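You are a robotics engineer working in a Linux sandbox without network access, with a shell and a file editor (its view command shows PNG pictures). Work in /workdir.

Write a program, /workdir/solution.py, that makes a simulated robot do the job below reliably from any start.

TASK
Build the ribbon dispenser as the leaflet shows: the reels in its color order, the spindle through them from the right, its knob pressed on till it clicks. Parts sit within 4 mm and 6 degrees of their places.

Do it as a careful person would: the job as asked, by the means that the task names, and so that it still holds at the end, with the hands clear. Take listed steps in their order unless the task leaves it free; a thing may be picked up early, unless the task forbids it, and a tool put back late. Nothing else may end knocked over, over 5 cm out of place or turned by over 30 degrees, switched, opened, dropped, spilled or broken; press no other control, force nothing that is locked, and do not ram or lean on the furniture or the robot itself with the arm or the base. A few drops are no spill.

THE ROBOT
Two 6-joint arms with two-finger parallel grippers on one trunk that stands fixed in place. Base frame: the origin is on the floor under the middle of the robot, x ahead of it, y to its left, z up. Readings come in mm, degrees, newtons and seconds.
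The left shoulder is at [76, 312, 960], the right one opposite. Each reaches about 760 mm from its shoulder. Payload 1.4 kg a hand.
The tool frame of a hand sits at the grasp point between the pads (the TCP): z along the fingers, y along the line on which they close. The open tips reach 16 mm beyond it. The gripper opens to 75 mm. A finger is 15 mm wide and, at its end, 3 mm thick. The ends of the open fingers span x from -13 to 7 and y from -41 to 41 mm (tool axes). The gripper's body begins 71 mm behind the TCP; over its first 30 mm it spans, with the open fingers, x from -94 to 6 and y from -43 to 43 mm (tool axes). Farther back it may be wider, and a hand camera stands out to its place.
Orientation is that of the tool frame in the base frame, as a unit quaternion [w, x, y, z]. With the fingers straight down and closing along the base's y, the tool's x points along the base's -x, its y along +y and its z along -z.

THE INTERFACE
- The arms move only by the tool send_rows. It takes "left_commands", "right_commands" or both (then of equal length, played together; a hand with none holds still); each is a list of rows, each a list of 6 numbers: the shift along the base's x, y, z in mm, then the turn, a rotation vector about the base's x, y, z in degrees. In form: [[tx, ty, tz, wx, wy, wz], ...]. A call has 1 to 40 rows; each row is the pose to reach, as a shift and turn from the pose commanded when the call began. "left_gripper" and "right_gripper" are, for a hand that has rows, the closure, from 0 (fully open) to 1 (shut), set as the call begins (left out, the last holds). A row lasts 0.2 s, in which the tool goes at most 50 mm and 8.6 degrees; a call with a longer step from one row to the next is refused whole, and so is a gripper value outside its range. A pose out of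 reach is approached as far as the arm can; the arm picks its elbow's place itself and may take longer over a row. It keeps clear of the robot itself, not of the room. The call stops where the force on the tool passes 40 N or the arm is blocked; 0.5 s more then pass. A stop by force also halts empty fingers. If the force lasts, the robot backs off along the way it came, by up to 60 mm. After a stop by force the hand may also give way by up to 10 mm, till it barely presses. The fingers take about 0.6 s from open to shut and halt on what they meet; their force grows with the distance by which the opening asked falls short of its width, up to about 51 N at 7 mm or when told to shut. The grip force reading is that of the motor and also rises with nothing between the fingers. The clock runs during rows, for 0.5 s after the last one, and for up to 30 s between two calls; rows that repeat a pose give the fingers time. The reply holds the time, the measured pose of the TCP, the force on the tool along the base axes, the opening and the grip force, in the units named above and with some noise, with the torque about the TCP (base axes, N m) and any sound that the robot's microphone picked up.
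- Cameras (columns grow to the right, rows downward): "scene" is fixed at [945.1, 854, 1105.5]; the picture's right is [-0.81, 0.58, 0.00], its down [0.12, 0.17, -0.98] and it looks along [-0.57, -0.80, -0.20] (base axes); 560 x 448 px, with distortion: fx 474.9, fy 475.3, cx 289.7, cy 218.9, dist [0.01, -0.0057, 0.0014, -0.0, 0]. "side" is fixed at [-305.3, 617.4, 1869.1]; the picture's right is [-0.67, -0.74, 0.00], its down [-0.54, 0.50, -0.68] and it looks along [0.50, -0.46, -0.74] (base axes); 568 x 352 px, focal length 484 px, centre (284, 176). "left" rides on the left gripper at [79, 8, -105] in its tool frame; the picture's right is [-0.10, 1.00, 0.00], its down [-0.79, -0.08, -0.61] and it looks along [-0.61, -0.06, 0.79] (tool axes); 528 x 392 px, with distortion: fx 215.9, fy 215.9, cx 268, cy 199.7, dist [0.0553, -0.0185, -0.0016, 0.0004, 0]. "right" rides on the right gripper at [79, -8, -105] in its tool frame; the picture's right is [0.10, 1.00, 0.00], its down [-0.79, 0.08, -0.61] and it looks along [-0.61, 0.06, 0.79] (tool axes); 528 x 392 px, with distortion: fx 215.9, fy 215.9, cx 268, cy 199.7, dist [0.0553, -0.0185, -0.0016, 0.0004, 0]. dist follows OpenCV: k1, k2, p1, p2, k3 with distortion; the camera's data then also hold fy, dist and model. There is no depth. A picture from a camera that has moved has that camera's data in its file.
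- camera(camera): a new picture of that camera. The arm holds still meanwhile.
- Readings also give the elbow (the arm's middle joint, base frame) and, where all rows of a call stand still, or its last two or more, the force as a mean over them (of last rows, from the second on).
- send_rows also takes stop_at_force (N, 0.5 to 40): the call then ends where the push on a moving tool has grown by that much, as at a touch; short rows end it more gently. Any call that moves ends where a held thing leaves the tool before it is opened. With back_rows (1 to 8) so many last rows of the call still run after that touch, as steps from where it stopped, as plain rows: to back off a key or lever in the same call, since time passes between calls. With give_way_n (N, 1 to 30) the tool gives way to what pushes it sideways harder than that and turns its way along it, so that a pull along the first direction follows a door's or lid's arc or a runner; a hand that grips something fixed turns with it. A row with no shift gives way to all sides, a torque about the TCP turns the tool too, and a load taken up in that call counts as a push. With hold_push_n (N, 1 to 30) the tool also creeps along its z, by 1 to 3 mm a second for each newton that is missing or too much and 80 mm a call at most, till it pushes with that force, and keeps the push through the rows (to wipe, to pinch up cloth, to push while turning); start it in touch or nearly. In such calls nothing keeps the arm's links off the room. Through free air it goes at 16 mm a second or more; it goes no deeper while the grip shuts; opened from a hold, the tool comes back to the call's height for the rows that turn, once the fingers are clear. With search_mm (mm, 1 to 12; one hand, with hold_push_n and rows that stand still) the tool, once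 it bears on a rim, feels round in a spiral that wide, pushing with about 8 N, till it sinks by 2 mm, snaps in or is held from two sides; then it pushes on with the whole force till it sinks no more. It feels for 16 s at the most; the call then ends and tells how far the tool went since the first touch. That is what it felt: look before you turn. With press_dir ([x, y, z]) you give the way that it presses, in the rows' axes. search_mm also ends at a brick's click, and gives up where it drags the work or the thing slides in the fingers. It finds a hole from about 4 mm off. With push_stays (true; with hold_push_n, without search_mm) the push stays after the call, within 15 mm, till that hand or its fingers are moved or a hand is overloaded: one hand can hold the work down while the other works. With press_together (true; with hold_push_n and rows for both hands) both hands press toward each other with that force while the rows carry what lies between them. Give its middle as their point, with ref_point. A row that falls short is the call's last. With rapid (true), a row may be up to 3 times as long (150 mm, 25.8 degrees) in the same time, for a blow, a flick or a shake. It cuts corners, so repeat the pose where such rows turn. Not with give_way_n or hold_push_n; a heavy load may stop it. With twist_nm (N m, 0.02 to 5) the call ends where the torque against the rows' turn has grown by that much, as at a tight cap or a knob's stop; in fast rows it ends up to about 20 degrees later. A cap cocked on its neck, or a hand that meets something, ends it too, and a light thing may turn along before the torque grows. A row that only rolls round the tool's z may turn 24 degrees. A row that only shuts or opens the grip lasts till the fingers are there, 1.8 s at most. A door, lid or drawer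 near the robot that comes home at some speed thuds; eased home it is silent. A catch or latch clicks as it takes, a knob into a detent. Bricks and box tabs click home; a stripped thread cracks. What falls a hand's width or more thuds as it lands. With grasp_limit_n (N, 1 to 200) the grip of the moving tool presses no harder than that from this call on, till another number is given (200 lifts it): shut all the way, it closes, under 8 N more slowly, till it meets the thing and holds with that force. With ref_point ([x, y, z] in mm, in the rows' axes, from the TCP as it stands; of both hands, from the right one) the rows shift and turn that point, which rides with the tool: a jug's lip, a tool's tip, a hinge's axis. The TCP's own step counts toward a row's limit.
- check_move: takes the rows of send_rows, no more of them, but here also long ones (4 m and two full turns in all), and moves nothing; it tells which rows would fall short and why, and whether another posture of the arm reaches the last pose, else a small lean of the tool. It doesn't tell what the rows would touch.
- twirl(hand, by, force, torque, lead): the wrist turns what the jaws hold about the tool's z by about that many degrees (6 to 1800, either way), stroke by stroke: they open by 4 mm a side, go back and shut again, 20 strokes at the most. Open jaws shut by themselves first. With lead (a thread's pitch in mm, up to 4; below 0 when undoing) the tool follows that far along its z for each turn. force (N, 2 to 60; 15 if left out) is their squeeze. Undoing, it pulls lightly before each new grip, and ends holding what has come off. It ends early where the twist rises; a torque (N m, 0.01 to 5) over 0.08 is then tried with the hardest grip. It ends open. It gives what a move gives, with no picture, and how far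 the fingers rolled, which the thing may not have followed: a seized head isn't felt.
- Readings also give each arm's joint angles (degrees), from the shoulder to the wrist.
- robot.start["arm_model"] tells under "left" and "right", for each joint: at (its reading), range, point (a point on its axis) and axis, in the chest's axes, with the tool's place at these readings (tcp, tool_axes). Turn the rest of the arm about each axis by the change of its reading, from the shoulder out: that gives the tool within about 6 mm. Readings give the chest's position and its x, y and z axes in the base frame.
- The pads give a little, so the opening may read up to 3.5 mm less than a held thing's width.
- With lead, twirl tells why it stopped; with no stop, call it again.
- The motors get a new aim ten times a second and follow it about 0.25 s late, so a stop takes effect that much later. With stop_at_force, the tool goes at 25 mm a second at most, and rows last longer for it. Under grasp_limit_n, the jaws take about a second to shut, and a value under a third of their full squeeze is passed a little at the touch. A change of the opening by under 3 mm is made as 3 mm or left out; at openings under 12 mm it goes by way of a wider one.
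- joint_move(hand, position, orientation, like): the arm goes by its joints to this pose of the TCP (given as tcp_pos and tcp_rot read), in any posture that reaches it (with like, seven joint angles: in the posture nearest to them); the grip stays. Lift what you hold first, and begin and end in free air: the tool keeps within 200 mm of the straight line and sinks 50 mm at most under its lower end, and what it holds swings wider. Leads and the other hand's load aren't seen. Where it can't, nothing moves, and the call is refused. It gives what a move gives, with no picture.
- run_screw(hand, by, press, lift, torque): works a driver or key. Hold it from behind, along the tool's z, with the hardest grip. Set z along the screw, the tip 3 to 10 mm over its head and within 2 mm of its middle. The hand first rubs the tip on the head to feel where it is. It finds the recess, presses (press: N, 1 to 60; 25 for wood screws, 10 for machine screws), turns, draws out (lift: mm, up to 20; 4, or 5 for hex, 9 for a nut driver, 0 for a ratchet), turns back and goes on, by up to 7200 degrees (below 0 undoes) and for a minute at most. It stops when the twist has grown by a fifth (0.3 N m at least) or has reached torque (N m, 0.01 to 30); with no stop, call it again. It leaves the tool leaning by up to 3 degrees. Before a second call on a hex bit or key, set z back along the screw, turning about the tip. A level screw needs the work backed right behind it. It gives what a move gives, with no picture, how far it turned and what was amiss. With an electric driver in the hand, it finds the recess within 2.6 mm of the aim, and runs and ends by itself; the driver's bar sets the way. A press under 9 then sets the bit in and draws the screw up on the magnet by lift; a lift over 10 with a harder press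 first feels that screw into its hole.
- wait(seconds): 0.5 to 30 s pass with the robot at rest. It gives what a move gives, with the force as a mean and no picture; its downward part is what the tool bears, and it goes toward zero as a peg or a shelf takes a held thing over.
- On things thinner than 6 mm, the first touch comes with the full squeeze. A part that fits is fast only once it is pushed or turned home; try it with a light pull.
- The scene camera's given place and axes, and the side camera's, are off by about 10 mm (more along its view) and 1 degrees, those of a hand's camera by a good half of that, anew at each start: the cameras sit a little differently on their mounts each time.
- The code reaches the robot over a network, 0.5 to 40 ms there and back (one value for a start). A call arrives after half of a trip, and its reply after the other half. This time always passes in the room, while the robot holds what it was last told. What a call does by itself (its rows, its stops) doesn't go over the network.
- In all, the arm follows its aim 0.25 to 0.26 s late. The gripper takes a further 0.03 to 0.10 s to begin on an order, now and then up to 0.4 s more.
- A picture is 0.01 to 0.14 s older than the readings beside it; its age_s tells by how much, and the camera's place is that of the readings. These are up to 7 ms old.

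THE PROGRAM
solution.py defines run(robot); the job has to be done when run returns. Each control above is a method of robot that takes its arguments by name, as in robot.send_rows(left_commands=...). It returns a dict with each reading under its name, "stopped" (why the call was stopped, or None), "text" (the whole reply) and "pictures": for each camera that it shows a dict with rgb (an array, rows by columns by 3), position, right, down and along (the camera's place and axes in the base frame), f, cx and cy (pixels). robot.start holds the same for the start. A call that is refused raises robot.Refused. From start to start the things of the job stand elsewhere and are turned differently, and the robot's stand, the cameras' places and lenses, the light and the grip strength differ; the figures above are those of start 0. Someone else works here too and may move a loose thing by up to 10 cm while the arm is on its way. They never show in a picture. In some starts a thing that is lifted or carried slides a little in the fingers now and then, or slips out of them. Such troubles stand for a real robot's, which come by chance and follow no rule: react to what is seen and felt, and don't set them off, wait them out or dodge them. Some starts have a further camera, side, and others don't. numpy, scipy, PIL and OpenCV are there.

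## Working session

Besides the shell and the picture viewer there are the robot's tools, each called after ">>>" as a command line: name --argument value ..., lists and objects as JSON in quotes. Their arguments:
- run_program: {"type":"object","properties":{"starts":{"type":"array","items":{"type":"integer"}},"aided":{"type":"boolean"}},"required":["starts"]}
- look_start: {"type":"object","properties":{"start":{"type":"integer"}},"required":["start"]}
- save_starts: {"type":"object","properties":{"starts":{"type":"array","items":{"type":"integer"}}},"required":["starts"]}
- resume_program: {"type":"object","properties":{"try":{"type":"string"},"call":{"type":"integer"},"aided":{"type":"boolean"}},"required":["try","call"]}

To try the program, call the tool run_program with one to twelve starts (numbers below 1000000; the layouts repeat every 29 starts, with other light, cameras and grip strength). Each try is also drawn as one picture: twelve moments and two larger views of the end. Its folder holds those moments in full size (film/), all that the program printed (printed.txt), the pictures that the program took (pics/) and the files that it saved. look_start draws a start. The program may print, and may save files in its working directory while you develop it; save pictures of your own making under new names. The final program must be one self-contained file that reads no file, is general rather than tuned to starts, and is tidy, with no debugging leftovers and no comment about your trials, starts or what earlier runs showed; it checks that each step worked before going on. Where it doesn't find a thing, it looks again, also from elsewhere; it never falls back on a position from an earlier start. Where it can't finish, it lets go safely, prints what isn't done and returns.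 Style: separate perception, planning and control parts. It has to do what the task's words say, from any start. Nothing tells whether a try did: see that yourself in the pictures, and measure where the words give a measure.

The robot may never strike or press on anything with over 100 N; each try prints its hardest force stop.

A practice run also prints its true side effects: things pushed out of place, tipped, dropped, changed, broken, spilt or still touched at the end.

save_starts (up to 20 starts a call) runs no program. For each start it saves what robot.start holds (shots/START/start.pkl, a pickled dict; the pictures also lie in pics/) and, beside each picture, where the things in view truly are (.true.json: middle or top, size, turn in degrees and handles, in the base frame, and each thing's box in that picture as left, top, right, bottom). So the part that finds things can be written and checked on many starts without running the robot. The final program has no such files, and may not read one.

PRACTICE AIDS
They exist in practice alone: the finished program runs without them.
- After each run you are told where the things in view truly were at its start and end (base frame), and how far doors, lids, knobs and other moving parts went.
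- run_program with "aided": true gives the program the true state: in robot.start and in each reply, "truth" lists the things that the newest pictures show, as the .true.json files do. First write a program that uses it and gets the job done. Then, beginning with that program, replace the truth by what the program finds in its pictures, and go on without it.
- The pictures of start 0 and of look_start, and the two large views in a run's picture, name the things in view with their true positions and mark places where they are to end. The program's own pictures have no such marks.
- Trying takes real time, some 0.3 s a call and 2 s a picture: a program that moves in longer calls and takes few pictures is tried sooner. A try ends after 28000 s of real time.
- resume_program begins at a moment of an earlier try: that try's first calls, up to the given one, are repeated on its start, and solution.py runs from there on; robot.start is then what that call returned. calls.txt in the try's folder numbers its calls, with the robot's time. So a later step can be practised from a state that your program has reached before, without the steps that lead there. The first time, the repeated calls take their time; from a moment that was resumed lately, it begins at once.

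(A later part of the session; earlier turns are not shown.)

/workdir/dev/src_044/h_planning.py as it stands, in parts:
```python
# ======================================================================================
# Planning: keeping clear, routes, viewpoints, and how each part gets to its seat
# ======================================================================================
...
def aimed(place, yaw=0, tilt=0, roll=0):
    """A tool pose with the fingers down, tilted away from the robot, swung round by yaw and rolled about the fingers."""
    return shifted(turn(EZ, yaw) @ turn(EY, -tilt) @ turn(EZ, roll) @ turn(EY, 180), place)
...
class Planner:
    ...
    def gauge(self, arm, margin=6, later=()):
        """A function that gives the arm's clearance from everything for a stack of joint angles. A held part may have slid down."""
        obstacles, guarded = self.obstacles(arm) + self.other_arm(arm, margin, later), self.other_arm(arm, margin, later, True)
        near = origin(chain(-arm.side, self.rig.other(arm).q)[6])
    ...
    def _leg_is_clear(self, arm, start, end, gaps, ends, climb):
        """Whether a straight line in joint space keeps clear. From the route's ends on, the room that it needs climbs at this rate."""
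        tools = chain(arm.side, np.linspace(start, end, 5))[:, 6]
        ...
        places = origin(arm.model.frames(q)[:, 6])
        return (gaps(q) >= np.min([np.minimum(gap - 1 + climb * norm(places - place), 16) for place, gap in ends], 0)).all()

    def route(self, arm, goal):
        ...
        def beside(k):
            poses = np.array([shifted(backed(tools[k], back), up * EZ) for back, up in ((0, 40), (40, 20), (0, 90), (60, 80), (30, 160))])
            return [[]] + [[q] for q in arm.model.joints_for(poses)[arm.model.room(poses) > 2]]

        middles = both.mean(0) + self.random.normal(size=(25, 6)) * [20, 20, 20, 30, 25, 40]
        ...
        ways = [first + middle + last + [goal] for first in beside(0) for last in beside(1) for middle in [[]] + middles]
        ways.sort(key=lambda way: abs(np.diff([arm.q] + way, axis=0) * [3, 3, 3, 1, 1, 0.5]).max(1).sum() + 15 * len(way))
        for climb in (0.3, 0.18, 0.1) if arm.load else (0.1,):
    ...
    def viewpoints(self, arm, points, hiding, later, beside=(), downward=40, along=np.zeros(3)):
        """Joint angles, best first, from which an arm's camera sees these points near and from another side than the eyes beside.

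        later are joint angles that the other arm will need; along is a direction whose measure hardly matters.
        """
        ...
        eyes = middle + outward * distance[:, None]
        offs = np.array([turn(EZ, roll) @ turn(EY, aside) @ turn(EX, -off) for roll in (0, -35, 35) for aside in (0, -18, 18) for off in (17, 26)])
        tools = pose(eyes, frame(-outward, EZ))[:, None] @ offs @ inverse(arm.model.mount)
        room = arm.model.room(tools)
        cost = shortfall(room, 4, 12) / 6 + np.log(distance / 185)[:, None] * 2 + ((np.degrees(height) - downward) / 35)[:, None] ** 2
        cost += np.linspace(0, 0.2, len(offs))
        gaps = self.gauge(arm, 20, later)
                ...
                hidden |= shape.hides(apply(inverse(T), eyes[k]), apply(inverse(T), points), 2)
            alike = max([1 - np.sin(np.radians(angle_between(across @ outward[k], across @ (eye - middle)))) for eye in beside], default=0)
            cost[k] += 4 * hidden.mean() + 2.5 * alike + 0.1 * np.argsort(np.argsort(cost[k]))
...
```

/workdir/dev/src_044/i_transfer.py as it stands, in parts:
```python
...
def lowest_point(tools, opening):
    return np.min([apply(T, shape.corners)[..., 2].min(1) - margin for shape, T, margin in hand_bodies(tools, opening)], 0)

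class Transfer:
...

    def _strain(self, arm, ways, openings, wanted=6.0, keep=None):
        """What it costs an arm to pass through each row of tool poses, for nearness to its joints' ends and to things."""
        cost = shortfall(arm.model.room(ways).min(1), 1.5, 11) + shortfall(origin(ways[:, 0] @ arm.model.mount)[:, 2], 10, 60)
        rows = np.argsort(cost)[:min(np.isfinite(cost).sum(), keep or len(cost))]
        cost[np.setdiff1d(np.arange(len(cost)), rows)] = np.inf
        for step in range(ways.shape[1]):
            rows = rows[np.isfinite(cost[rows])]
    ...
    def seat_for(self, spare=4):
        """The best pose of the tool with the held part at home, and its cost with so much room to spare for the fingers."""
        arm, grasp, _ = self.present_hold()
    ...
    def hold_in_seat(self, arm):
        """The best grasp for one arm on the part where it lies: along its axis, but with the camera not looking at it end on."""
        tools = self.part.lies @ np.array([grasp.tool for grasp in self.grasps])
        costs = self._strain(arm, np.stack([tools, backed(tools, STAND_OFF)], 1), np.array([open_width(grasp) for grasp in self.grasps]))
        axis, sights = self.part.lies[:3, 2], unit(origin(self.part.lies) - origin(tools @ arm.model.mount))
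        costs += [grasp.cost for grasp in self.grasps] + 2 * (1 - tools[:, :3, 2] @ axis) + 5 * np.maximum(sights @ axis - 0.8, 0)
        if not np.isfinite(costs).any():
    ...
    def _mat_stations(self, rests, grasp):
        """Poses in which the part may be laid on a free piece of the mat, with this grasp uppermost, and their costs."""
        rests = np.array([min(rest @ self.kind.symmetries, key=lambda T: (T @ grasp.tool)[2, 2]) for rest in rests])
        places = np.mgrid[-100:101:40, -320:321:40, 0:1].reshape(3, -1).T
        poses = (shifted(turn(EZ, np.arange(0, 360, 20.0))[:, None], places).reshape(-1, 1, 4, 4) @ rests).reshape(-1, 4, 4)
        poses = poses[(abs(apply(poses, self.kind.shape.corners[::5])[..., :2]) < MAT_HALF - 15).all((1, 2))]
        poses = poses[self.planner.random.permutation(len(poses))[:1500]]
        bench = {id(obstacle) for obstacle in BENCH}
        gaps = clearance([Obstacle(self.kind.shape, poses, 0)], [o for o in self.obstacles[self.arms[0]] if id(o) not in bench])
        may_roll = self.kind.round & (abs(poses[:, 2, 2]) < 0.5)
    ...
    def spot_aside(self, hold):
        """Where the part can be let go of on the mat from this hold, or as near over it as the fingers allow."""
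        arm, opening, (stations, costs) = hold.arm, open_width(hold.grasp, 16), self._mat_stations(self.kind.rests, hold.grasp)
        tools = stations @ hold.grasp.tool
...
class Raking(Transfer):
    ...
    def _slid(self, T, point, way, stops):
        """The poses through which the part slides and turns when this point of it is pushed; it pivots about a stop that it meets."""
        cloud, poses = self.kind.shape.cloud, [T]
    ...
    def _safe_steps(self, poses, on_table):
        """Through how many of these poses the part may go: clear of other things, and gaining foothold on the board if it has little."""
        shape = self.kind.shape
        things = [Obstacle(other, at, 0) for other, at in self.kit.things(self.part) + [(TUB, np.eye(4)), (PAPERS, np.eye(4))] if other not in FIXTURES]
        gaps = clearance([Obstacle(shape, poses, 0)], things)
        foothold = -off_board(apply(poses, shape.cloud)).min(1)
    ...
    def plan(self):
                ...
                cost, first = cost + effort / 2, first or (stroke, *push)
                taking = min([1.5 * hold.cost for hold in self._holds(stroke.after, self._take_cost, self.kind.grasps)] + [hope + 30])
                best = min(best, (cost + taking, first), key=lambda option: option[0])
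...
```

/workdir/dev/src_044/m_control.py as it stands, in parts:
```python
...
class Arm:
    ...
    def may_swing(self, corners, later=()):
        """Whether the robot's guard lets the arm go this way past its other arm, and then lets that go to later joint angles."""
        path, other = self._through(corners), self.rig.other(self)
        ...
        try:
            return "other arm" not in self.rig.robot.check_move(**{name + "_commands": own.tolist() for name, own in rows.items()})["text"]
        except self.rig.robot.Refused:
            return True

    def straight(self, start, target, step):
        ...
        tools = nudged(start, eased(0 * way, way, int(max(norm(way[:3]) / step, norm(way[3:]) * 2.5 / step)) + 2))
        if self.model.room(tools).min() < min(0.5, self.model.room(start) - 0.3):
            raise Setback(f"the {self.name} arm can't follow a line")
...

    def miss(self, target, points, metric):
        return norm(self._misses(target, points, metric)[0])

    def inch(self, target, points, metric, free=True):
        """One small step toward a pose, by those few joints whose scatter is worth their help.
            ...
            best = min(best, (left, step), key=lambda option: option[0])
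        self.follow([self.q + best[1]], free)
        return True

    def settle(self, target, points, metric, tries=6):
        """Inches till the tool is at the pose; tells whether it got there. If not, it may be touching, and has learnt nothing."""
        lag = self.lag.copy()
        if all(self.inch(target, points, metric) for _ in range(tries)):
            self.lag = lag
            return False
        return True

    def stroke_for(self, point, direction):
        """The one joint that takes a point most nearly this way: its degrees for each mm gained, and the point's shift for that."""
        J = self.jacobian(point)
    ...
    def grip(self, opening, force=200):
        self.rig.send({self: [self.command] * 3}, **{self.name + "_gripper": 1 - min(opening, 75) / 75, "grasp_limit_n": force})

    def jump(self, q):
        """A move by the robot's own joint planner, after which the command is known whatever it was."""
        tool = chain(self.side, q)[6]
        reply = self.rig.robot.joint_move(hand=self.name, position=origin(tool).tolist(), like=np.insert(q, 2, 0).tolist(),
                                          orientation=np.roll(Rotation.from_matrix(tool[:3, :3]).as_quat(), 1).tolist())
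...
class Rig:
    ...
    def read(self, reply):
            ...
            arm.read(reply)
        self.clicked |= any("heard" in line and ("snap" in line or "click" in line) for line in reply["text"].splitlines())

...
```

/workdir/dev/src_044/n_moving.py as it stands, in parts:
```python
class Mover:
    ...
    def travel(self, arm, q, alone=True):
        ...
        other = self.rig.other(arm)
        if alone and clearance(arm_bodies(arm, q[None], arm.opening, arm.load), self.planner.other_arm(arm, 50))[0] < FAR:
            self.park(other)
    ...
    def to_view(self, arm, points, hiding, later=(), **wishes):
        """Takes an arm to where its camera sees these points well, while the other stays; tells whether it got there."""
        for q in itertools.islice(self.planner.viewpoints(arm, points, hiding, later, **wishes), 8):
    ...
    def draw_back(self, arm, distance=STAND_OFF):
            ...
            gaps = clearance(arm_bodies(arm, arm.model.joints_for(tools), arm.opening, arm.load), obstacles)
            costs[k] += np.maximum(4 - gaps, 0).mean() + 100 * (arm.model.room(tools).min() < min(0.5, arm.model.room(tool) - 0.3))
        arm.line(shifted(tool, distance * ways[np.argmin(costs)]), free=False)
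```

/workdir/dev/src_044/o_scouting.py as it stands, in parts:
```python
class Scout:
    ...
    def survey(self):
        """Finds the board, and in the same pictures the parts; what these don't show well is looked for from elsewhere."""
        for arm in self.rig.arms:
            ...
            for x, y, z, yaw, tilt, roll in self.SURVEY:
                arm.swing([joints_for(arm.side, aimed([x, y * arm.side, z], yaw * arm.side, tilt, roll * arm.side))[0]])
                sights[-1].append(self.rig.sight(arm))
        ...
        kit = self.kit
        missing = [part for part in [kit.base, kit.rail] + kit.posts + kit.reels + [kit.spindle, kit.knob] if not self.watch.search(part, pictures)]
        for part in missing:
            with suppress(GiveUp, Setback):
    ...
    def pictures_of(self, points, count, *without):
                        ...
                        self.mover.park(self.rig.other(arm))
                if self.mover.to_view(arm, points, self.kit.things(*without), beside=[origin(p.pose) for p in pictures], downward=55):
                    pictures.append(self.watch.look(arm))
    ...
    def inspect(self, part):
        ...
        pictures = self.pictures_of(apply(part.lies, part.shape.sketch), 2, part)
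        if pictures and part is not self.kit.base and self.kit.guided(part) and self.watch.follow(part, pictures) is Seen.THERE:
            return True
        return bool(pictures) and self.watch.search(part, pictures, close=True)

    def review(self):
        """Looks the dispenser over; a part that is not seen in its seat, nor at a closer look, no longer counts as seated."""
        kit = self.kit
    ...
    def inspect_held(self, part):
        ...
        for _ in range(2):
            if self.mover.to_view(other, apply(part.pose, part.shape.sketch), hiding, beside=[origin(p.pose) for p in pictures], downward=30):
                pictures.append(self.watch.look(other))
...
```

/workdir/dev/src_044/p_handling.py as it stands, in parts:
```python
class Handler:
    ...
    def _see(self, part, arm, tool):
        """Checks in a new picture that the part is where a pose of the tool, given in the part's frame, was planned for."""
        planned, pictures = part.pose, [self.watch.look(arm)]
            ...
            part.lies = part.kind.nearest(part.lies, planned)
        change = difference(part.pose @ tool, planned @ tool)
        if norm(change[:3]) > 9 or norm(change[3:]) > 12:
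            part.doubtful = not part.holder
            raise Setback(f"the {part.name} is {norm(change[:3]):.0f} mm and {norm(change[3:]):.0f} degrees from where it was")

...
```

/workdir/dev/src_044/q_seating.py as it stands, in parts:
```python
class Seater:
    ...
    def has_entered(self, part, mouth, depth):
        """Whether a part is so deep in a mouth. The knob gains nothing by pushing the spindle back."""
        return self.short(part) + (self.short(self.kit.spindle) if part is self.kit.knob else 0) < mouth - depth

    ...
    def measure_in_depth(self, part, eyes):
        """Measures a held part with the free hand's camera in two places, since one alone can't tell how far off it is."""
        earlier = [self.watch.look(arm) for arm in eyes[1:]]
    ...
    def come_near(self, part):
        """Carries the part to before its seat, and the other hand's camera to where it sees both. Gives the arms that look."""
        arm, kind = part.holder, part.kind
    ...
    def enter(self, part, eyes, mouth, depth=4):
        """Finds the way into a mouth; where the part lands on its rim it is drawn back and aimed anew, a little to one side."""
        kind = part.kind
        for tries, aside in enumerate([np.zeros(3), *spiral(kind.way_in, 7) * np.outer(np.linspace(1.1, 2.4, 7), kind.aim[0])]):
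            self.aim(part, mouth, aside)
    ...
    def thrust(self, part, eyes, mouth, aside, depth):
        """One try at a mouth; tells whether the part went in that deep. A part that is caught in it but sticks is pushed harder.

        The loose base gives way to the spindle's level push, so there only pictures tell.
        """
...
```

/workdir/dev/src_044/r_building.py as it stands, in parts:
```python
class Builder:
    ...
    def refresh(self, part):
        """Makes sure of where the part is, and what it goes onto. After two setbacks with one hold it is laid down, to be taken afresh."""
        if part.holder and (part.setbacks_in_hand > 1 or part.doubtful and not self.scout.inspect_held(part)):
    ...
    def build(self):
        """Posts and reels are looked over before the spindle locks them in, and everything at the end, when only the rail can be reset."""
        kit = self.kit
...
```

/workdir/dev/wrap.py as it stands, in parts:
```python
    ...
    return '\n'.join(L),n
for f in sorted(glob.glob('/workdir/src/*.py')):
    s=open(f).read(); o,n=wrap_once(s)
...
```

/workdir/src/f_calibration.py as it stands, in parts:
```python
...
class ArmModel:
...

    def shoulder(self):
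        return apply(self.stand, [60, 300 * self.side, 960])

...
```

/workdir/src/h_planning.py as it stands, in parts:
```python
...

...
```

```bash
cd /workdir/dev && cat > t2.py <<'E'
from ed import *
def head(*lines):
    bar='# '+'='*86
    return '\n'.join([bar]+[('# '+l).rstrip() for l in lines]+[bar])+'\n'
def pre(f,text,gap='\n\n'):
    import glob
    f=glob.glob('/workdir/src/'+f+'*')[0]; s=open(f).read(); open(f,'w').write(text+gap+s)
sub('h_','# Planning: keeping clear, routes, viewpoints, and how each part gets to its seat','# Planning: keeping clear, routes and viewpoints')
between('h_','BOARD, TABLE, TUB','FAR, SLIDE','''BOARD, TABLE, TUB, PAPERS, WALL = (solid("grey", box(*spans), skin_step=400) for spans in (
    ([-160, 160], [-420, 420], [-60, 0]),
    ([-215, 900], [-900, 900], [-90, TABLE_TOP]),
    ([0, 500], [460, 900], [TABLE_TOP, 90]),
    ([230, 600], [-900, -480], [TABLE_TOP, 15]),
    ([-900, 900], [-900, -660], [-90, 900])))
BENCH = [Obstacle(shape, np.eye(4), margin)
         for shape, margin in ((BOARD, 0), (TABLE, 0), (TUB, 5), (PAPERS, 0), (WALL, 0), (LEAFLET, 3))]
TRUNK = solid("grey", box([-200, 140], [-400, 400], [780, 860]),
              *[lathe((35, 860), (35, 1000), count=8) + [60, 300 * side, 0] for side in (1, -1)], skin_step=200)

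# Gaps wider than FAR all count as clear. SLIDE is by how much a held part may have slid down unseen.
''')
sub('h_','A tool pose with the fingers down, tilted away from the robot, swung round by yaw and rolled about the fingers.','A tool pose with the fingers down, tilted away from the robot, swung round by yaw and rolled about itself.')
sub('h_',''' for a stack of joint angles. A held part may have slid down."""
        obstacles, guarded = self.obstacles(arm) + self.other_arm(arm, margin, later), self.other_arm(arm, margin, later, True)''',''' for a stack of joint angles."""
        obstacles = self.obstacles(arm) + self.other_arm(arm, margin, later)
        guarded = self.other_arm(arm, margin, later, as_read=True)''')
sub('h_','''"""Whether a straight line in joint space keeps clear. From the route's ends on, the room that it needs climbs at this rate."""''','''"""Whether a straight line in joint space keeps clear.

        The room that it needs climbs at this rate with the distance from the route's ends.
        """''')
sub('h_','''        return (gaps(q) >= np.min([np.minimum(gap - 1 + climb * norm(places - place), 16) for place, gap in ends], 0)).all()''','''        needed = np.min([np.minimum(gap - 1 + climb * norm(places - place), 16) for place, gap in ends], 0)
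        return (gaps(q) >= needed).all()''')
sub('h_','''            poses = np.array([shifted(backed(tools[k], back), up * EZ) for back, up in ((0, 40), (40, 20), (0, 90), (60, 80), (30, 160))])
            return [[]] + [[q] for q in arm.model.joints_for(poses)[arm.model.room(poses) > 2]]
''','''            poses = np.array([shifted(backed(tools[k], back), up * EZ)
                              for back, up in ((0, 40), (40, 20), (0, 90), (60, 80), (30, 160))])
            return [[]] + [[q] for q in arm.model.joints_for(poses)[arm.model.room(poses) > 2]]

        def length(way):
            return abs(np.diff([arm.q] + way, axis=0) * [3, 3, 3, 1, 1, 0.5]).max(1).sum() + 15 * len(way)
''')
sub('h_','ways.sort(key=lambda way: abs(np.diff([arm.q] + way, axis=0) * [3, 3, 3, 1, 1, 0.5]).max(1).sum() + 15 * len(way))','ways.sort(key=length)')
sub('h_','''"""Joint angles, best first, from which an arm's camera sees these points near and from another side than the eyes beside.

        later are joint angles that the other arm will need; along is a direction whose measure hardly matters.''','''"""Joint angles, best first, from which an arm's camera sees these points near.

        hiding: things that may be in the line of sight.
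        later: joint angles that the other arm will need.
        beside: eyes from whose side the view is to differ.
        downward: the angle at which it had best look down.
        along: a direction whose measure hardly matters.''')
sub('h_','''        offs = np.array([turn(EZ, roll) @ turn(EY, aside) @ turn(EX, -off) for roll in (0, -35, 35) for aside in (0, -18, 18) for off in (17, 26)])''','''        offs = np.array([turn(EZ, roll) @ turn(EY, aside) @ turn(EX, -off)
                         for roll in (0, -35, 35) for aside in (0, -18, 18) for off in (17, 26)])''')
sub('h_','''        room = arm.model.room(tools)
        cost = shortfall(room, 4, 12) / 6 + np.log(distance / 185)[:, None] * 2 + ((np.degrees(height) - downward) / 35)[:, None] ** 2
''','''        cost = shortfall(arm.model.room(tools), 4, 12) / 6 + np.log(distance / 185)[:, None] * 2
        cost += ((np.degrees(height) - downward) / 35)[:, None] ** 2
''')
sub('h_','''            alike = max([1 - np.sin(np.radians(angle_between(across @ outward[k], across @ (eye - middle)))) for eye in beside], default=0)''','''            angles = [angle_between(across @ outward[k], across @ (eye - middle)) for eye in beside]
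            alike = max(1 - np.sin(np.radians(angles)), default=0)''')
pre('i_',head('Planning: how each part gets to its seat'),'\n')
sub('i_','''    return np.min([apply(T, shape.corners)[..., 2].min(1) - margin for shape, T, margin in hand_bodies(tools, opening)], 0)''','''    bodies = hand_bodies(tools, opening)
    return np.min([apply(T, shape.corners)[..., 2].min(1) - margin for shape, T, margin in bodies], 0)''')
sub('i_','''"""What it costs an arm to pass through each row of tool poses, for nearness to its joints' ends and to things."""
        cost = shortfall(arm.model.room(ways).min(1), 1.5, 11) + shortfall(origin(ways[:, 0] @ arm.model.mount)[:, 2], 10, 60)
        rows = np.argsort(cost)[:min(np.isfinite(cost).sum(), keep or len(cost))]
        cost[np.setdiff1d(np.arange(len(cost)), rows)] = np.inf
''','''"""What it costs an arm to pass through each row of tool poses, for nearness to joints' ends and to things."""
        camera_height = origin(ways[:, 0] @ arm.model.mount)[:, 2]
        cost = shortfall(arm.model.room(ways).min(1), 1.5, 11) + shortfall(camera_height, 10, 60)
        rows = np.argsort(cost)
''')
sub('i_','wanted=6.0, keep=None','wanted=6.0')
sub('i_','The best pose of the tool with the held part at home, and its cost with so much room to spare for the fingers.','The best pose of the tool with the held part at home, and its cost with so much room for the fingers.')
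sub('i_','The best grasp for one arm on the part where it lies: along its axis, but with the camera not looking at it end on.','The best grasp for one arm on the part in its seat: along its axis, but with the camera not end on to it.')
sub('i_','''        costs = self._strain(arm, np.stack([tools, backed(tools, STAND_OFF)], 1), np.array([open_width(grasp) for grasp in self.grasps]))''','''        openings = np.array([open_width(grasp) for grasp in self.grasps])
        costs = self._strain(arm, np.stack([tools, backed(tools, STAND_OFF)], 1), openings)''')
sub('i_','''        costs += [grasp.cost for grasp in self.grasps] + 2 * (1 - tools[:, :3, 2] @ axis) + 5 * np.maximum(sights @ axis - 0.8, 0)''','''        askew, end_on = 1 - tools[:, :3, 2] @ axis, np.maximum(sights @ axis - 0.8, 0)
        costs += [grasp.cost for grasp in self.grasps] + 2 * askew + 5 * end_on''')
sub('i_','Poses in which the part may be laid on a free piece of the mat, with this grasp uppermost, and their costs.','Poses in which the part may be laid on a free piece of the mat with this grasp uppermost, and their costs.')
sub('i_','''        poses = (shifted(turn(EZ, np.arange(0, 360, 20.0))[:, None], places).reshape(-1, 1, 4, 4) @ rests).reshape(-1, 4, 4)''','''        spots = shifted(turn(EZ, np.arange(0, 360, 20.0))[:, None], places)
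        poses = (spots.reshape(-1, 1, 4, 4) @ rests).reshape(-1, 4, 4)''')
sub('i_','''        bench = {id(obstacle) for obstacle in BENCH}
        gaps = clearance([Obstacle(self.kind.shape, poses, 0)], [o for o in self.obstacles[self.arms[0]] if id(o) not in bench])''','''        bench = {obstacle.shape for obstacle in BENCH}
        things = [obstacle for obstacle in self.obstacles[self.arms[0]] if obstacle.shape not in bench]
        gaps = clearance([Obstacle(self.kind.shape, poses, 0)], things)''')
sub('i_','''        arm, opening, (stations, costs) = hold.arm, open_width(hold.grasp, 16), self._mat_stations(self.kind.rests, hold.grasp)''','''        arm, opening = hold.arm, open_width(hold.grasp, 16)
        stations, costs = self._mat_stations(self.kind.rests, hold.grasp)''')
between('i_','    def _hands_apart','    def plan(self, changes','''    def _hands_apart(self, giver, takers):
        """What it costs to have one hand on the part while each of some others comes for it, or while it draws back."""
        tools, widths = (np.array(column) for column in zip(*(taker.grasp[:2] for taker in takers)))
        openings = np.array([open_width(taker.grasp) for taker in takers])
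        held = hand_bodies(giver.grasp.tool, giver.grasp.width)
        held += hand_bodies(backed(giver.grasp.tool, 10), open_width(giver.grasp, 14))[:2]
        gaps = clearance(hand_bodies(tools, openings), held)
        near = gaps > 0
        gaps[near] = np.minimum(gaps[near], clearance(hand_bodies(tools[near], widths[near])[:2], held))
        return shortfall(gaps, 3, 18)

    def _station_cost(self, giver, taker, station, air):
        """The full cost of one change of hold."""
        def strain(arm, tool, opening):
            way = [tool, backed(tool, STAND_OFF), tool if air else shifted(tool, LIFT * EZ)]
            return self._strain(arm, np.array([way]), np.array([opening]), 20 if air else 6)

        give, take, opening = station @ giver.grasp.tool, station @ taker.grasp.tool, open_width(taker.grasp)
        cost = strain(giver.arm, give, open_width(giver.grasp, 14)) + strain(taker.arm, take, opening)
        if air and np.isfinite(cost[0]):
            standing = arm_bodies(giver.arm, giver.arm.model.joints_for(give), giver.grasp.width)
            approach = taker.arm.model.joints_for(np.array([take, backed(take, STAND_OFF)]))
            cost += shortfall(clearance(arm_bodies(taker.arm, approach, opening)[2:], standing[2:]).min(), 12, FAR)
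            part = Obstacle(self.kind.shape, station[None], 0)
            cost += shortfall(clearance([part], self.obstacles[giver.arm]), 15, FAR)
        return cost[0]

    def _changes(self, givers, takers):
        """The changes of hold that seem cheapest at first sight, best first."""
        options, rests = [], self.kind.rests[:1] if self.part in self.kit.reels else self.kind.rests
        in_air, on_mat = self._air_stations(), self._mat_stations(rests, givers[0].grasp)
        for air, (stations, costs) in ((True, in_air), (False, on_mat)):
            give = self._reach(givers, stations, air)
            usable = np.isfinite(give).any(0)
            stations, costs, give = stations[usable], costs[usable], give[:, usable]
            take = self._reach(takers, stations, air) + np.array([taker.cost for taker in takers])[:, None]
            for giver, row in zip(givers, give):
                total = giver.cost + row + costs + take
                if air:
                    rows = [k for k, taker in enumerate(takers)
                            if taker.arm is not giver.arm and np.isfinite(total[k]).any()]
                    apart_cost = np.full(len(takers), np.inf)
                    apart_cost[rows] = self._hands_apart(giver, [takers[k] for k in rows]) if rows else 0
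                    total += apart_cost[:, None]
                for k, s in zip(*np.unravel_index(np.argsort(total, axis=None)[:12], total.shape)):
                    if np.isfinite(total[k, s]):
                        fixed = total[k, s] - row[s] - take[k, s] + takers[k].cost
                        options.append(Option(total[k, s], fixed, giver, Change(takers[k], stations[s], air)))
        return sorted(options, key=lambda option: option.cost)

    def _best_change(self, givers, takers):
        """The cheapest change of hold when the likeliest ones are costed in full."""
        best = Option(np.inf, np.inf, None, None)
        for k, option in enumerate(self._changes(givers, takers)[:60] if givers and takers else ()):
            if option.cost < best.cost or k < 8:
                cost = max(option.cost, option.fixed + self._station_cost(option.giver, *option.change))
                best = option._replace(cost=cost) if cost < best.cost else best
        return best

''')
sub('i_','''
STAND_OFF = 45.0''','''
# A change from the giver's hold, with its whole cost and the share of that which is not the station's.
Option = namedtuple("Option", "cost fixed giver change")

STAND_OFF = 45.0''')
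between('i_','    def plan(self, changes','# A level push','''    def plan(self, changes=0):
        """The next hold, and the change that follows it or None to go straight to the seat.

        The more changes there have been, the more a straight way may cost.
        """
        part, grasps = self.part, self.kind.grasps
        starts = [self.present_hold()] if part.holder else self._alike(self._holds(part.lies, self._take_cost, grasps))
        if not starts:
            raise OutOfReach(f"the {part.name} can't be taken where it lies")
        finals = self._alike(self._holds(self.kit.home(part), self._seat_cost, [g for g in grasps if g.final]))
        if part is self.kit.knob:
            finals = [hold for hold in finals if hold.arm.side > 0]
        cost, hold = self._direct(starts, finals)
        if cost < 4.5 + 5 * changes:
            return hold, None
        starts = sorted(starts, key=lambda start: start.cost)[:16]
        finals = sorted(finals, key=lambda final: final.cost)[:20]
        option = self._best_change(starts, self._spread(finals))
        if np.isfinite(cost) and cost < option.cost + 2:
            return hold, None
        if option.change is None:
            option = self._best_change(starts, self._spread(self._between(finals)))
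        if option.change is None:
            return starts[0], Change(None, self.spot_aside(starts[0]), False)
        return option.giver, option.change

    def _direct(self, starts, finals):
        """The cost of seating the part with no change of hold, and the best hold for that."""
        part = self.part
        if part.holder:
            allowed = part.grasp.final and any(hold.arm is part.holder for hold in finals)
            return self.seat_for()[1] if allowed else np.inf, starts[0]
        seat_costs = {(hold.arm, self._family(hold.grasp)): hold.cost - hold.grasp.cost for hold in finals}
        costs = [hold.cost + seat_costs.get((hold.arm, self._family(hold.grasp)), np.inf) for hold in starts]
        return min(costs), starts[np.argmin(costs)]

    def _between(self, finals):
        """Holds from which one more change leads to a final one."""
        picks = self.planner.random.permutation(len(self.kind.grasps))[:40]
        holds = [Hold(arm, self.kind.grasps[k], self.kind.grasps[k].cost) for arm in self.arms for k in picks]
        best = {}
        for option in self._changes(holds, self._spread(finals[:8])):
            best.setdefault(id(option.giver), option.giver._replace(cost=option.cost))
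        return list(best.values())[:max(4, 100 // len(self.kind.symmetries))]


''')
sub('i_','''"""The poses through which the part slides and turns when this point of it is pushed; it pivots about a stop that it meets."""''','''"""The poses through which the part goes when this point of it is pushed; it pivots about a stop it meets."""''')
sub('i_','''"""Through how many of these poses the part may go: clear of other things, and gaining foothold on the board if it has little."""''','''"""Through how many of these poses the part may go.

        It has to stay clear of other things, and to gain foothold on the board if it has little.
        """''')
sub('i_','''        things = [Obstacle(other, at, 0) for other, at in self.kit.things(self.part) + [(TUB, np.eye(4)), (PAPERS, np.eye(4))] if other not in FIXTURES]
        gaps = clearance([Obstacle(shape, poses, 0)], things)''','''        things = self.kit.things(self.part) + [(TUB, np.eye(4)), (PAPERS, np.eye(4))]
        things = [Obstacle(other, at, 0) for other, at in things if other not in FIXTURES]
        gaps = clearance([Obstacle(shape, poses, 0)], things)''')
between('i_','        """Pushes on the sides of the part','        T, tools = self.part.lies','''        """Pushes on the sides of the part at a pose. Those cost more that take it toward the leaflet."""
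        shape, strokes = self.kind.shape, {}
        points, normals, cloud = apply(T, shape.skin), shape.normal @ T[:3, :3].T, apply(T, shape.cloud)
        on_table = bool(off_board(cloud).min() > -2)
        flat = self._levelled(T, TABLE_TOP * on_table)
        for k in np.flatnonzero(abs(normals[:, 2]) < 0.5):
            patch = tuple(np.r_[shape.skin[k] / 20, shape.normal[k]].round())
            way, beside = -unit(normals[k] * [1, 1, 0]), (cloud - points[k]) * [1, 1, 0]
            top, across = cloud[norm(beside) < 9, 2].max(), np.cross(beside, way)[:, 2]
            if patch in strokes or min(across.max(), -across.min()) <= 10:
                continue
            poses, strokes[patch] = self._slid(flat, shape.skin[k], way, FIXTURES + [BOARD] * on_table), []
            footprints = apply(poses, shape.corners) * [1, 1, 0] + 30 * EZ
            depths = np.maximum.accumulate(-LEAFLET.distance(footprints).min(1))
            for n in range(self._safe_steps(poses, on_table), 1, -2):
                length = n * self.STEP
                floor = TABLE_TOP * (off_board(points[k] + np.outer([-25, length], way)).min() > 12)
                if top > floor + 6.5:
                    cost = max(floor + 11.5 - top, 0) / 2 + max(depths[n] - max(depths[0], 0), 0) / 4
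                    cost += way[0] * np.sign(points[k, 0]) + self.planner.random.uniform(3, 4)
                    place = np.r_[points[k, :2], np.clip(top - 9, floor + 3.5, 10)]
                    strokes[patch].append(Stroke(T, poses[n], place, way, length, cost))
        return sum(strokes.values(), [])

    def _pusher(self, stroke):
        """The best way to make a stroke: its cost, the arm, and the tool's poses at both ends."""
        best, part = (np.inf, None), Obstacle(self.kind.shape, stroke.before, 0)
        choices = itertools.product((-24, -12, 0, 12, 24), (0, 20, 32, 40, 46, 52, 58), range(-90, 91, 30), (9, 16, 24))
        yaw, tilt, roll, gap = np.array(list(choices)).T
        shut = np.zeros(len(gap))
        for arm in self.arms:
            outward = stroke.place - arm.model.shoulder()
            tools = aimed(0 * EZ, yaw + np.degrees(np.arctan2(outward[1], outward[0])), tilt, roll)
            tips = apply(tools, box([-4, 6], [-3, 3], [16]))
            tips = np.c_[tips.mean(1)[:, :2], tips[..., 2].min(1)]
            tools = shifted(tools, stroke.place - np.outer(gap, stroke.way) - tips)
            ends = shifted(tools, np.outer(gap + stroke.length, stroke.way))
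            ways = np.stack([tools, ends, shifted(tools, LIFT * EZ)], 1)
            costs = tilt / 40 + gap / 20 + self._strain(arm, ways, shut, 3)
            rows = np.isfinite(costs)
            costs[rows] += shortfall(clearance(hand_bodies(tools[rows], shut[rows]), [part]), 1.5, 4)
            best = min(best, (costs.min(), arm, *ways[np.argmin(costs), :2]), key=lambda option: option[0])
        return best

    def plan(self):
        """The first of the fewest strokes after which the part can be taken, with its arm and its two tool poses."""
''')
sub('i_','''                taking = min([1.5 * hold.cost for hold in self._holds(stroke.after, self._take_cost, self.kind.grasps)] + [hope + 30])''','''                holds = self._holds(stroke.after, self._take_cost, self.kind.grasps)
                taking = min([1.5 * hold.cost for hold in holds] + [hope + 30])''')
sub('f_','''    def joints_for(self, tool, way=0):''','''    def shoulder(self):
        return apply(self.stand, [60, 300 * self.side, 960])

    def joints_for(self, tool, way=0):''')
# control
sub('m_','''"""Whether the robot's guard lets the arm go this way past its other arm, and then lets that go to later joint angles."""''','''"""Whether the robot's guard lets the arm go this way past the other, and then lets that go to later angles."""''')
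sub('m_','''            return "other arm" not in self.rig.robot.check_move(**{name + "_commands": own.tolist() for name, own in rows.items()})["text"]
        except self.rig.robot.Refused:
            return True
''','''            reply = self.rig.robot.check_move(**{name + "_commands": own.tolist() for name, own in rows.items()})
        except self.rig.robot.Refused:
            return True
        return "other arm" not in reply["text"]
''')
between('m_','    def miss(self','    def inch','')
sub('m_','''"""Inches till the tool is at the pose; tells whether it got there. If not, it may be touching, and has learnt nothing."""
        lag = self.lag.copy()
        if all(self.inch(target, points, metric) for _ in range(tries)):
            self.lag = lag
            return False
        return True''','''"""Inches toward a pose. A tool that doesn't get there may be touching, so then its lag is not learnt."""
        lag = self.lag.copy()
        if all(self.inch(target, points, metric) for _ in range(tries)):
            self.lag = lag''')
sub('m_','def inch(self, target, points, metric, free=True)','def inch(self, target, points, metric)'); sub('m_','self.follow([self.q + best[1]], free)','self.follow([self.q + best[1]])')
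sub('m_','metric, tries=6)','metric, tries)')
sub('m_','''"""The one joint that takes a point most nearly this way: its degrees for each mm gained, and the point's shift for that."""''','''"""The one joint that takes a point most nearly this way: its degrees, and the point's shift, for each mm."""''')
sub('m_','''        self.rig.send({self: [self.command] * 3}, **{self.name + "_gripper": 1 - min(opening, 75) / 75, "grasp_limit_n": force})''','''        closure = {self.name + "_gripper": 1 - min(opening, 75) / 75}
        self.rig.send({self: [self.command] * 3}, grasp_limit_n=force, **closure)''')
between('m_','        tool = chain(self.side, q)[6]\n        reply = self.rig.robot.joint_move','    def rows','''        robot, tool = self.rig.robot, chain(self.side, q)[6]
        orientation = np.roll(Rotation.from_matrix(tool[:3, :3]).as_quat(), 1)
        try:
            self.rig.read(robot.joint_move(hand=self.name, position=origin(tool).tolist(),
                                           orientation=orientation.tolist(), like=np.insert(q, 2, 0).tolist()))
            self.command = q
        except robot.Refused:
            self.command = self.q

''')
between('m_','        paths = {arm: np.vstack([arm.command, path])','    def sight','''        paths = {arm: np.vstack([arm.command, path]) for arm, path in commands.items()}
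        tools = np.array([chain(arm.side, path)[:, 6] for arm, path in paths.items()])
        steps = difference(tools[:, 1:], tools[:, :-1])
        counts = np.maximum(norm(steps[..., :3]) / 44, norm(steps[..., 3:]) / 7.6).max(0).astype(int) + 1
        paths = {arm: np.vstack([np.linspace(a, b, count + 1)[1:] for a, b, count in zip(path, path[1:], counts)])
                 for arm, path in paths.items()}
        for first in range(0, counts.sum(), 40):
            self._play({arm: path[first:first + 40] for arm, path in paths.items()}, options)

    def _play(self, paths, options):
        """One call of send_rows."""
        rows = {arm.name + "_commands": arm.rows(path).tolist() for arm, path in paths.items()}
        try:
            reply = self.robot.send_rows(**rows, **options)
        except self.robot.Refused as refusal:
            raise Setback(f"a move is refused ({refusal})") from refusal
        self.read(reply)
        for arm, path in paths.items():
            arm.command = path[-1]
        if reply["stopped"] or "out of reach" in reply["text"]:
            for arm in paths:
                arm.jump(arm.q)
            reason = reply["stopped"] or "out of reach"
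            raise (Blocked if "blocked" in reason else Setback)(f"a move ended early ({reason})")

''')
sub('m_','''        self.clicked |= any("heard" in line and ("snap" in line or "click" in line) for line in reply["text"].splitlines())''','''        heard = " ".join(line for line in reply["text"].splitlines() if "heard" in line)
        self.clicked |= "snap" in heard or "click" in heard''')
sub('m_','''    STIFFNESS = np.array(''','''    # For each joint: N m for a degree of lead; then, in degrees, the lead that friction takes up, what each N m of
    # weight adds to that, the lead at rest, and how far a small step may end off.
    STIFFNESS = np.array(''')
pre('n_',head('Control: moving, looking, handling and seating'))
sub('n_','Takes an arm to where its camera sees these points well, while the other stays; tells whether it got there.','Takes an arm, while the other stays, to where its camera sees these points well; tells if it got there.')
sub('n_','''            costs[k] += np.maximum(4 - gaps, 0).mean() + 100 * (arm.model.room(tools).min() < min(0.5, arm.model.room(tool) - 0.3))''','''            costs[k] += np.maximum(4 - gaps, 0).mean() + 100 * (not arm.reaches(tools, tool))''')
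sub('m_','''        if self.model.room(tools).min() < min(0.5, self.model.room(start) - 0.3):''','''        if not self.reaches(tools, start):''')
sub('m_','''    def straight(self''','''    def reaches(self, tools, start):
        """Whether the joints stay in their range at these poses, or leave it hardly farther than at the start."""
        return self.model.room(tools).min() >= min(0.5, self.model.room(start) - 0.3)

    def straight(self''')
sub('n_','''        if alone and clearance(arm_bodies(arm, q[None], arm.opening, arm.load), self.planner.other_arm(arm, 50))[0] < FAR:''','''        there = arm_bodies(arm, q[None], arm.opening, arm.load)
        if alone and clearance(there, self.planner.other_arm(arm, 50))[0] < FAR:''')
sub('o_',"Finds the board, and in the same pictures the parts; what these don't show well is looked for from elsewhere.","Finds the board and the parts in one round of pictures; what these don't show is looked for from elsewhere.")
sub('o_','''        missing = [part for part in [kit.base, kit.rail] + kit.posts + kit.reels + [kit.spindle, kit.knob] if not self.watch.search(part, pictures)]
        for part in missing:''','''        largest_first = [kit.base, kit.rail, *kit.posts, *kit.reels, kit.spindle, kit.knob]
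        missing = [part for part in largest_first if not self.watch.search(part, pictures)]
        for part in missing:''')
sub('o_','''                arm.swing([joints_for(arm.side, aimed([x, y * arm.side, z], yaw * arm.side, tilt, roll * arm.side))[0]])''','''                tool = aimed([x, y * arm.side, z], yaw * arm.side, tilt, roll * arm.side)
                arm.swing([joints_for(arm.side, tool)[0]])''')
sub('o_','''        pictures = []
        free = sorted((arm for arm in self.rig.arms if not arm.load), key=lambda arm: norm(apply(arm.model.stand, [60, 300 * arm.side, 960]) - points.mean(0)))''','''        pictures, free = [], [arm for arm in self.rig.arms if not arm.load]
        free.sort(key=lambda arm: norm(arm.model.shoulder() - points.mean(0)))''')
sub('o_','''                if self.mover.to_view(arm, points, self.kit.things(*without), beside=[origin(p.pose) for p in pictures], downward=55):''','''                eyes = [origin(picture.pose) for picture in pictures]
                if self.mover.to_view(arm, points, self.kit.things(*without), beside=eyes, downward=55):''')
sub('o_','''            if self.mover.to_view(other, apply(part.pose, part.shape.sketch), hiding, beside=[origin(p.pose) for p in pictures], downward=30):''','''            eyes = [origin(picture.pose) for picture in pictures]
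            if self.mover.to_view(other, apply(part.pose, part.shape.sketch), hiding, beside=eyes, downward=30):''')
sub('o_','''        if pictures and part is not self.kit.base and self.kit.guided(part) and self.watch.follow(part, pictures) is Seen.THERE:
            return True
        return bool(pictures) and self.watch.search(part, pictures, close=True)''','''        if not pictures:
            return False
        if part is not self.kit.base and self.kit.guided(part) and self.watch.follow(part, pictures) is Seen.THERE:
            return True
        return self.watch.search(part, pictures, close=True)''')
sub('o_','Looks the dispenser over; a part that is not seen in its seat, nor at a closer look, no longer counts as seated.','Looks the dispenser over; a part not seen in its seat, nor at a closer look, no longer counts as seated.')
sub('p_',"Checks in a new picture that the part is where a pose of the tool, given in the part's frame, was planned for.","Checks in a new picture that the part is still where a tool pose, given in its frame, was planned for.")
sub('p_','''        change = difference(part.pose @ tool, planned @ tool)
        if norm(change[:3]) > 9 or norm(change[3:]) > 12:
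            part.doubtful = not part.holder
            raise Setback(f"the {part.name} is {norm(change[:3]):.0f} mm and {norm(change[3:]):.0f} degrees from where it was")''','''        moved, turned = norm(difference(part.pose @ tool, planned @ tool).reshape(2, 3))
        if moved > 9 or turned > 12:
            part.doubtful = not part.holder
            raise Setback(f"the {part.name} is {moved:.0f} mm and {turned:.0f} degrees from where it was")''')
sub('p_','''        part.doubtful = self.watch.follow(part, [self.watch.look(arm)]) is not Seen.THERE or part is self.kit.knob''','''        part.doubtful = self.watch.follow(part, [self.watch.look(arm)]) is not Seen.THERE or part is self.kit.knob''')
between('q_','''        """Takes the free hand's camera''','    def measure_in_depth','''        """Takes the free hand's camera to where it sees a held part's tips from another side than the arm beside."""
        arm, kind = part.holder, part.kind
        if points is None:
            near_tips = part.shape.skin[norm(part.shape.skin[:, None] - kind.tips).min(1) < 100]
            points = np.vstack([near_tips[::1 + len(near_tips) // 20], kind.tips.repeat(6, 0)])
            points = apply(self.goal(part, kind.entry + 8) @ part.in_hand, points)
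        hiding = self.kit.things(part) + [body[:2] for body in arm_bodies(arm, arm.q, arm.opening)]
        later = [self.goal(part, short) for short in (kind.entry + kind.lead + 10, kind.entry / 2, -10)]
        later = np.array(later + [backed(self.goal(part, 0), STAND_OFF)])
        later = arm.model.joints_for(np.concatenate([later, shifted(later, -15 * arm.side * EY)]))
        eye = origin(beside.tool() @ beside.model.mount)
        return self.mover.to_view(self.rig.other(arm), points, hiding, later, beside=[eye], downward=35,
                                  along=self.kit.way_in(part))

''')
sub('q_',"Measures a held part with the free hand's camera in two places, since one alone can't tell how far off it is.","Measures a held part with the free hand's camera in two places, since one can't tell how far off it is.")
sub('q_',"Carries the part to before its seat, and the other hand's camera to where it sees both. Gives the arms that look.","Carries the part to before its seat, and the other camera to where it sees both. Gives the arms that look.")
sub('q_','''        self.mover.travel(arm, arm.model.joints_for(shifted(tool, -self.kit.way_in(part) * (kind.entry + kind.lead))))''','''        self.mover.travel(arm, arm.model.joints_for(shifted(tool, -self.kit.way_in(part) * (kind.entry + kind.lead))))''')
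sub('q_','''"""Finds the way into a mouth; where the part lands on its rim it is drawn back and aimed anew, a little to one side."""
        kind = part.kind
        for tries, aside in enumerate([np.zeros(3), *spiral(kind.way_in, 7) * np.outer(np.linspace(1.1, 2.4, 7), kind.aim[0])]):''','''"""Finds the way into a mouth; a part that lands on the rim is drawn back and aimed anew, a little aside."""
        kind = part.kind
        asides = spiral(kind.way_in, 7) * np.outer(np.linspace(1.1, 2.4, 7), kind.aim[0])
        for tries, aside in enumerate([np.zeros(3), *asides]):''')
sub('q_','''"""One try at a mouth; tells whether the part went in that deep. A part that is caught in it but sticks is pushed harder.

        The loose base gives way to the spindle's level push, so there only pictures tell.''','''"""One try at a mouth; tells whether the part went in that deep.

        A part that is caught in the mouth but sticks is pushed harder. The loose base gives way to the spindle's
        level push, so there only pictures tell.''')
sub('q_','''        return self.short(part) + (self.short(self.kit.spindle) if part is self.kit.knob else 0) < mouth - depth''','''        pushed_back = self.short(self.kit.spindle) if part is self.kit.knob else 0
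        return self.short(part) + pushed_back < mouth - depth''')
between('q_','        pushes = {knob.holder','        self.rig.send({arm: np.linspace','''        pushes = {knob.holder: way, self.kit.spindle.holder: -way}
        places = {arm: origin(arm.load.pose) for arm in pushes}
        bends = {arm: arm.bend(push, places[arm]) for arm, push in pushes.items()}
        starts = {arm: arm.leading(arm.q, np.clip(2 * bend, -1, 1)) for arm, bend in bends.items()}
        last = 0
        for force in self.PRESS_FORCES:
            ramp = np.linspace(last, force, 4)[[1, 2, 3, 3]]
            try:
                self.rig.send({arm: start + np.outer(ramp, bends[arm]) for arm, start in starts.items()})
                last = force
            except Blocked:
                last = 0
            finally:
                knob.seated = self.rig.clicked
            if self.rig.clicked or max(norm(origin(arm.load.pose) - place) for arm, place in places.items()) > 15:
                break
''')
pre('r_',head("The job: the leaflet's steps, and what to do after a setback"))
sub('r_','''"""Makes sure of where the part is, and what it goes onto. After two setbacks with one hold it is laid down, to be taken afresh."""''','''"""Makes sure of where the part is, and of what it goes onto.

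        After two setbacks with one hold the part is laid down, to be taken afresh.
        """''')
sub('r_','''"""Posts and reels are looked over before the spindle locks them in, and everything at the end, when only the rail can be reset."""''','''"""Seats all parts in the leaflet's order.

        Posts and reels are looked over before the spindle locks them in, and everything at the end, when only the
        rail can still be set anew.
        """''')
E
python3 t2.py; cd .. && python3 dev/wrap.py; sed -i 's/fit=p.grid_fit,//; s/read=p.read_pose,/read=np.eye(4),/; s/'"'NOT located %d %.2f'%p.grid_fit/'NOT located'/" dev/drive.py
```

```text
o_s """Finds the board and the parts in one round of pictures; what these don't show is looked for from elsewhere."""
```

```bash
cd /workdir && grep -n "keep=\|_strain(" /tmp/src_044/*.py | cut -c1-60,150-260 | head -12; grep -n "settle(\|inch(" src/*.py | cut -c1-140; (cd dev; python3 -c "
from ed import *
sub('o_',\"Finds the board and the parts in one round of pictures; what these don't show is looked for from elsewhere.\",\"Finds the board and the parts in one round of pictures; what these don't show is looked for elsewhere.\")
sub('r_','''def run(robot):
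    builder = Builder(robot)
    try:
        builder.build()
    except (GiveUp, Setback) as reason:''','''def run(robot):
    \"\"\"Builds the dispenser. Whatever ends the job, the hands let go safely and what isn't done is told.\"\"\"
    builder = Builder(robot)
    try:
        builder.build()
    except Exception as reason:''')
"); cp -r src /tmp/src_prewrap; python3 dev/wrap.py w; diff -r /tmp/src_prewrap src | grep '^>' | cut -c3- | head -130
```

```text
/tmp/src_044/i_transfer.py:28:    def _strain(self, arm, way
/tmp/src_044/i_transfer.py:44:        return self._strain(ar
/tmp/src_044/i_transfer.py:60:        return self._strain(ar
/tmp/src_044/i_transfer.py:95:        costs = self._strain(a in self.grasps]))
/tmp/src_044/i_transfer.py:131:        costs = costs[rows] +
/tmp/src_044/i_transfer.py:161:        cost = self._strain(g.grasp, 14)]), 20 if air else 6)
/tmp/src_044/i_transfer.py:163:        cost += self._strain(r.grasp)]), 20 if air else 6)
/tmp/src_044/i_transfer.py:321:            costs = tilt / 40
src/m_control.py:127:    def inch(self, target, points, metric):
src/m_control.py:144:    def settle(self, target, points, metric, tries):
src/m_control.py:147:        if all(self.inch(target, points, metric) for _ in range(tries)):
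src/p_handling.py:33:        arm.settle(tool, [(0, 0, 8)], tolerances(tool, (1.8, 1.5, 1.5), (2.5, 3, 2.5)), 4)
src/p_handling.py:82:        arm.settle(start, [(0, 0, 16)], tolerances(np.eye(4), (2.5, 2.5, 1.2), (3, 3, 3)), 3)
src/q_seating.py:83:        arm.settle(target, apply(part.in_hand, kind.tips), metric, 10)
        samples = [(p, unit(b - a), min(norm(b - a), self.EDGE_STEP), *rest)
                   for a, b, *rest in lines for p in along(a, b, self.EDGE_STEP)]
    def __init__(self, shape, colour, symmetries, rests, grasps=(), squeeze=200, way_in=-EZ, mouths=(0,), lead=25,
                 tips=(), aim=None):
    squeeze=22, mouths=(19,), lead=45, tips=[(0, 0, 0)], aim=((1.5, 0.7, 3.5), (1.5, 20, 1.5)))
              for colour in REELS_FROM_LEFT}
    pinches([(y * EY, (y / 70) ** 2) for y in (0, 30, 60, 85)], EX, -EZ, np.arange(-80, 81, 10),
            [(4, 0), (1.5, 0.5), (-1, 1.5)], 30, True)
        self.reels = [Part(f"{colour} reel", REEL_KINDS[colour],
                           shifted(ACROSS, [0, (2 - k) * POCKET_PITCH, AXLE_HEIGHT]))
for _thing, _pixel, _value in (("wood", "brown", 0.6), ("brown", "wood", 0.3), ("brown", "dull", 0.3),
                               ("grey", "dull", 0.5)):
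                   twist(at, own, at + 0 * own), joints, joints * weight_torques(self.side, q)[..., None],
                   joints * way[..., None]]
        unlikely = np.clip(np.maximum(-lowest - 1, (lowest - 3) / 20) / 10, 0,
                           0.5) + (LEAFLET.distance(origin(poses)) < -10)
            poses = self._varied(tries[np.arange(len(poses)), scores.argmax(1)][np.argsort(-scores.max(1))],
                                 10 + int(3 * size), 0.05)
            near = [other for other in kept
                    if norm(apply(other, shape.middle) - apply(T, shape.middle)) < 2.5 * min(shape.radius, 40)]
            if len(kept) < count and len(near) < most and all(apart(self.kind, T, other) > share * min(shape.radius, 40)
                                                              for other in near):
    free, level = Finding(kind, T, pictures, others, stiffness([5, 5, 2, 5, 5, 8]), 0,
                          blurs), stiffness([5, 5, 0.05, 0.05, 0.05, 8])
    return [free] + [Finding(kind, rest, pictures, others, level, head_start, blurs)
                     for rest in rests_near(kind, free.pose)]
    slid = [Finding(kind, shifted(home, -back * way_in), pictures, others, sliding, head_start)
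            for back, head_start in starts]
            dark, light = (np.median(picture.sample(picture.smooth, picture.project(points)[None]).mean(2)) + 5
                           for points in (middle, ring))
    worth = np.array([in_sight(p, points, others).mean() / norm(origin(p.pose) - points.mean(0)) ** 2
                      for p in pictures])
            level = turn_onto(T[:3, 2], unit(axis)
                              + EZ * rest[2, 2] * (1 if axis.any() else np.sign(T[2, 2] * rest[2, 2])))
        picture.hands = hand_shapes(arm.tool(), arm.opening,
                                    False) + [body[:2] for body in arm_bodies(other, other.q, other.opening)]
            found += seat_findings(kind, T, kit.home(part), kit.way_in(part), pictures,
                                   others) if kit.guided(part) else []
            found += [finding for step in (EX, -EX, EY, -EY)
                      for finding in findings(kind, shifted(T, 6 * step), pictures, others)]
        parts = [part for part in [self.kit.base] + self.kit.parts
                 if part.lies is not None and not part.holder and part not in without]
                + [Obstacle(shape, np.eye(4), 0) for shape in FIXTURES] + BENCH
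                + [Obstacle(TRUNK, arm.model.stand, 14)])
            result[rows] = np.minimum(result[rows],
                                      clearance(arm_bodies(arm, q[rows], arm.opening, as_read=True), guarded))
        ways = [first + middle + last + [goal]
                for first in beside(0) for last in beside(1) for middle in [[]] + middles]
        self.grasps = [grasp._replace(tool=alike @ grasp.tool)
                       for grasp in self.kind.grasps for alike in self.kind.symmetries]
        return np.stack([tools, shifted(tools, -way_in * (self.kind.entry + self.kind.lead)),
                         shifted(tools, -way_in * self.kind.entry / 2),
            costs = cost_of(arm, T @ np.array([grasp.tool for grasp in grasps]),
                            grasps) + [grasp.cost for grasp in grasps]
        return [hold._replace(grasp=hold.grasp._replace(tool=T))
                for hold in holds for T in self.kind.symmetries @ hold.grasp.tool]
        places = apply(self.arms[0].model.stand,
                       random.uniform([340, -130, 749 + 95], [470, 130, 749 + 200], (count, 3)))
    SURVEY = ((340, 280, 1000, 0, 15, 0), (400, 300, 960, 10, 30, 25), (400, 200, 930, -15, 35, 0),
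              (420, 130, 920, -40, 35, 0),
              (430, 150, 920, 0, 45, 0), (430, 230, 930, -20, 10, -40), (430, 260, 930, -20, 10, 45),
              (400, 300, 930, -60, 30, 0),
```

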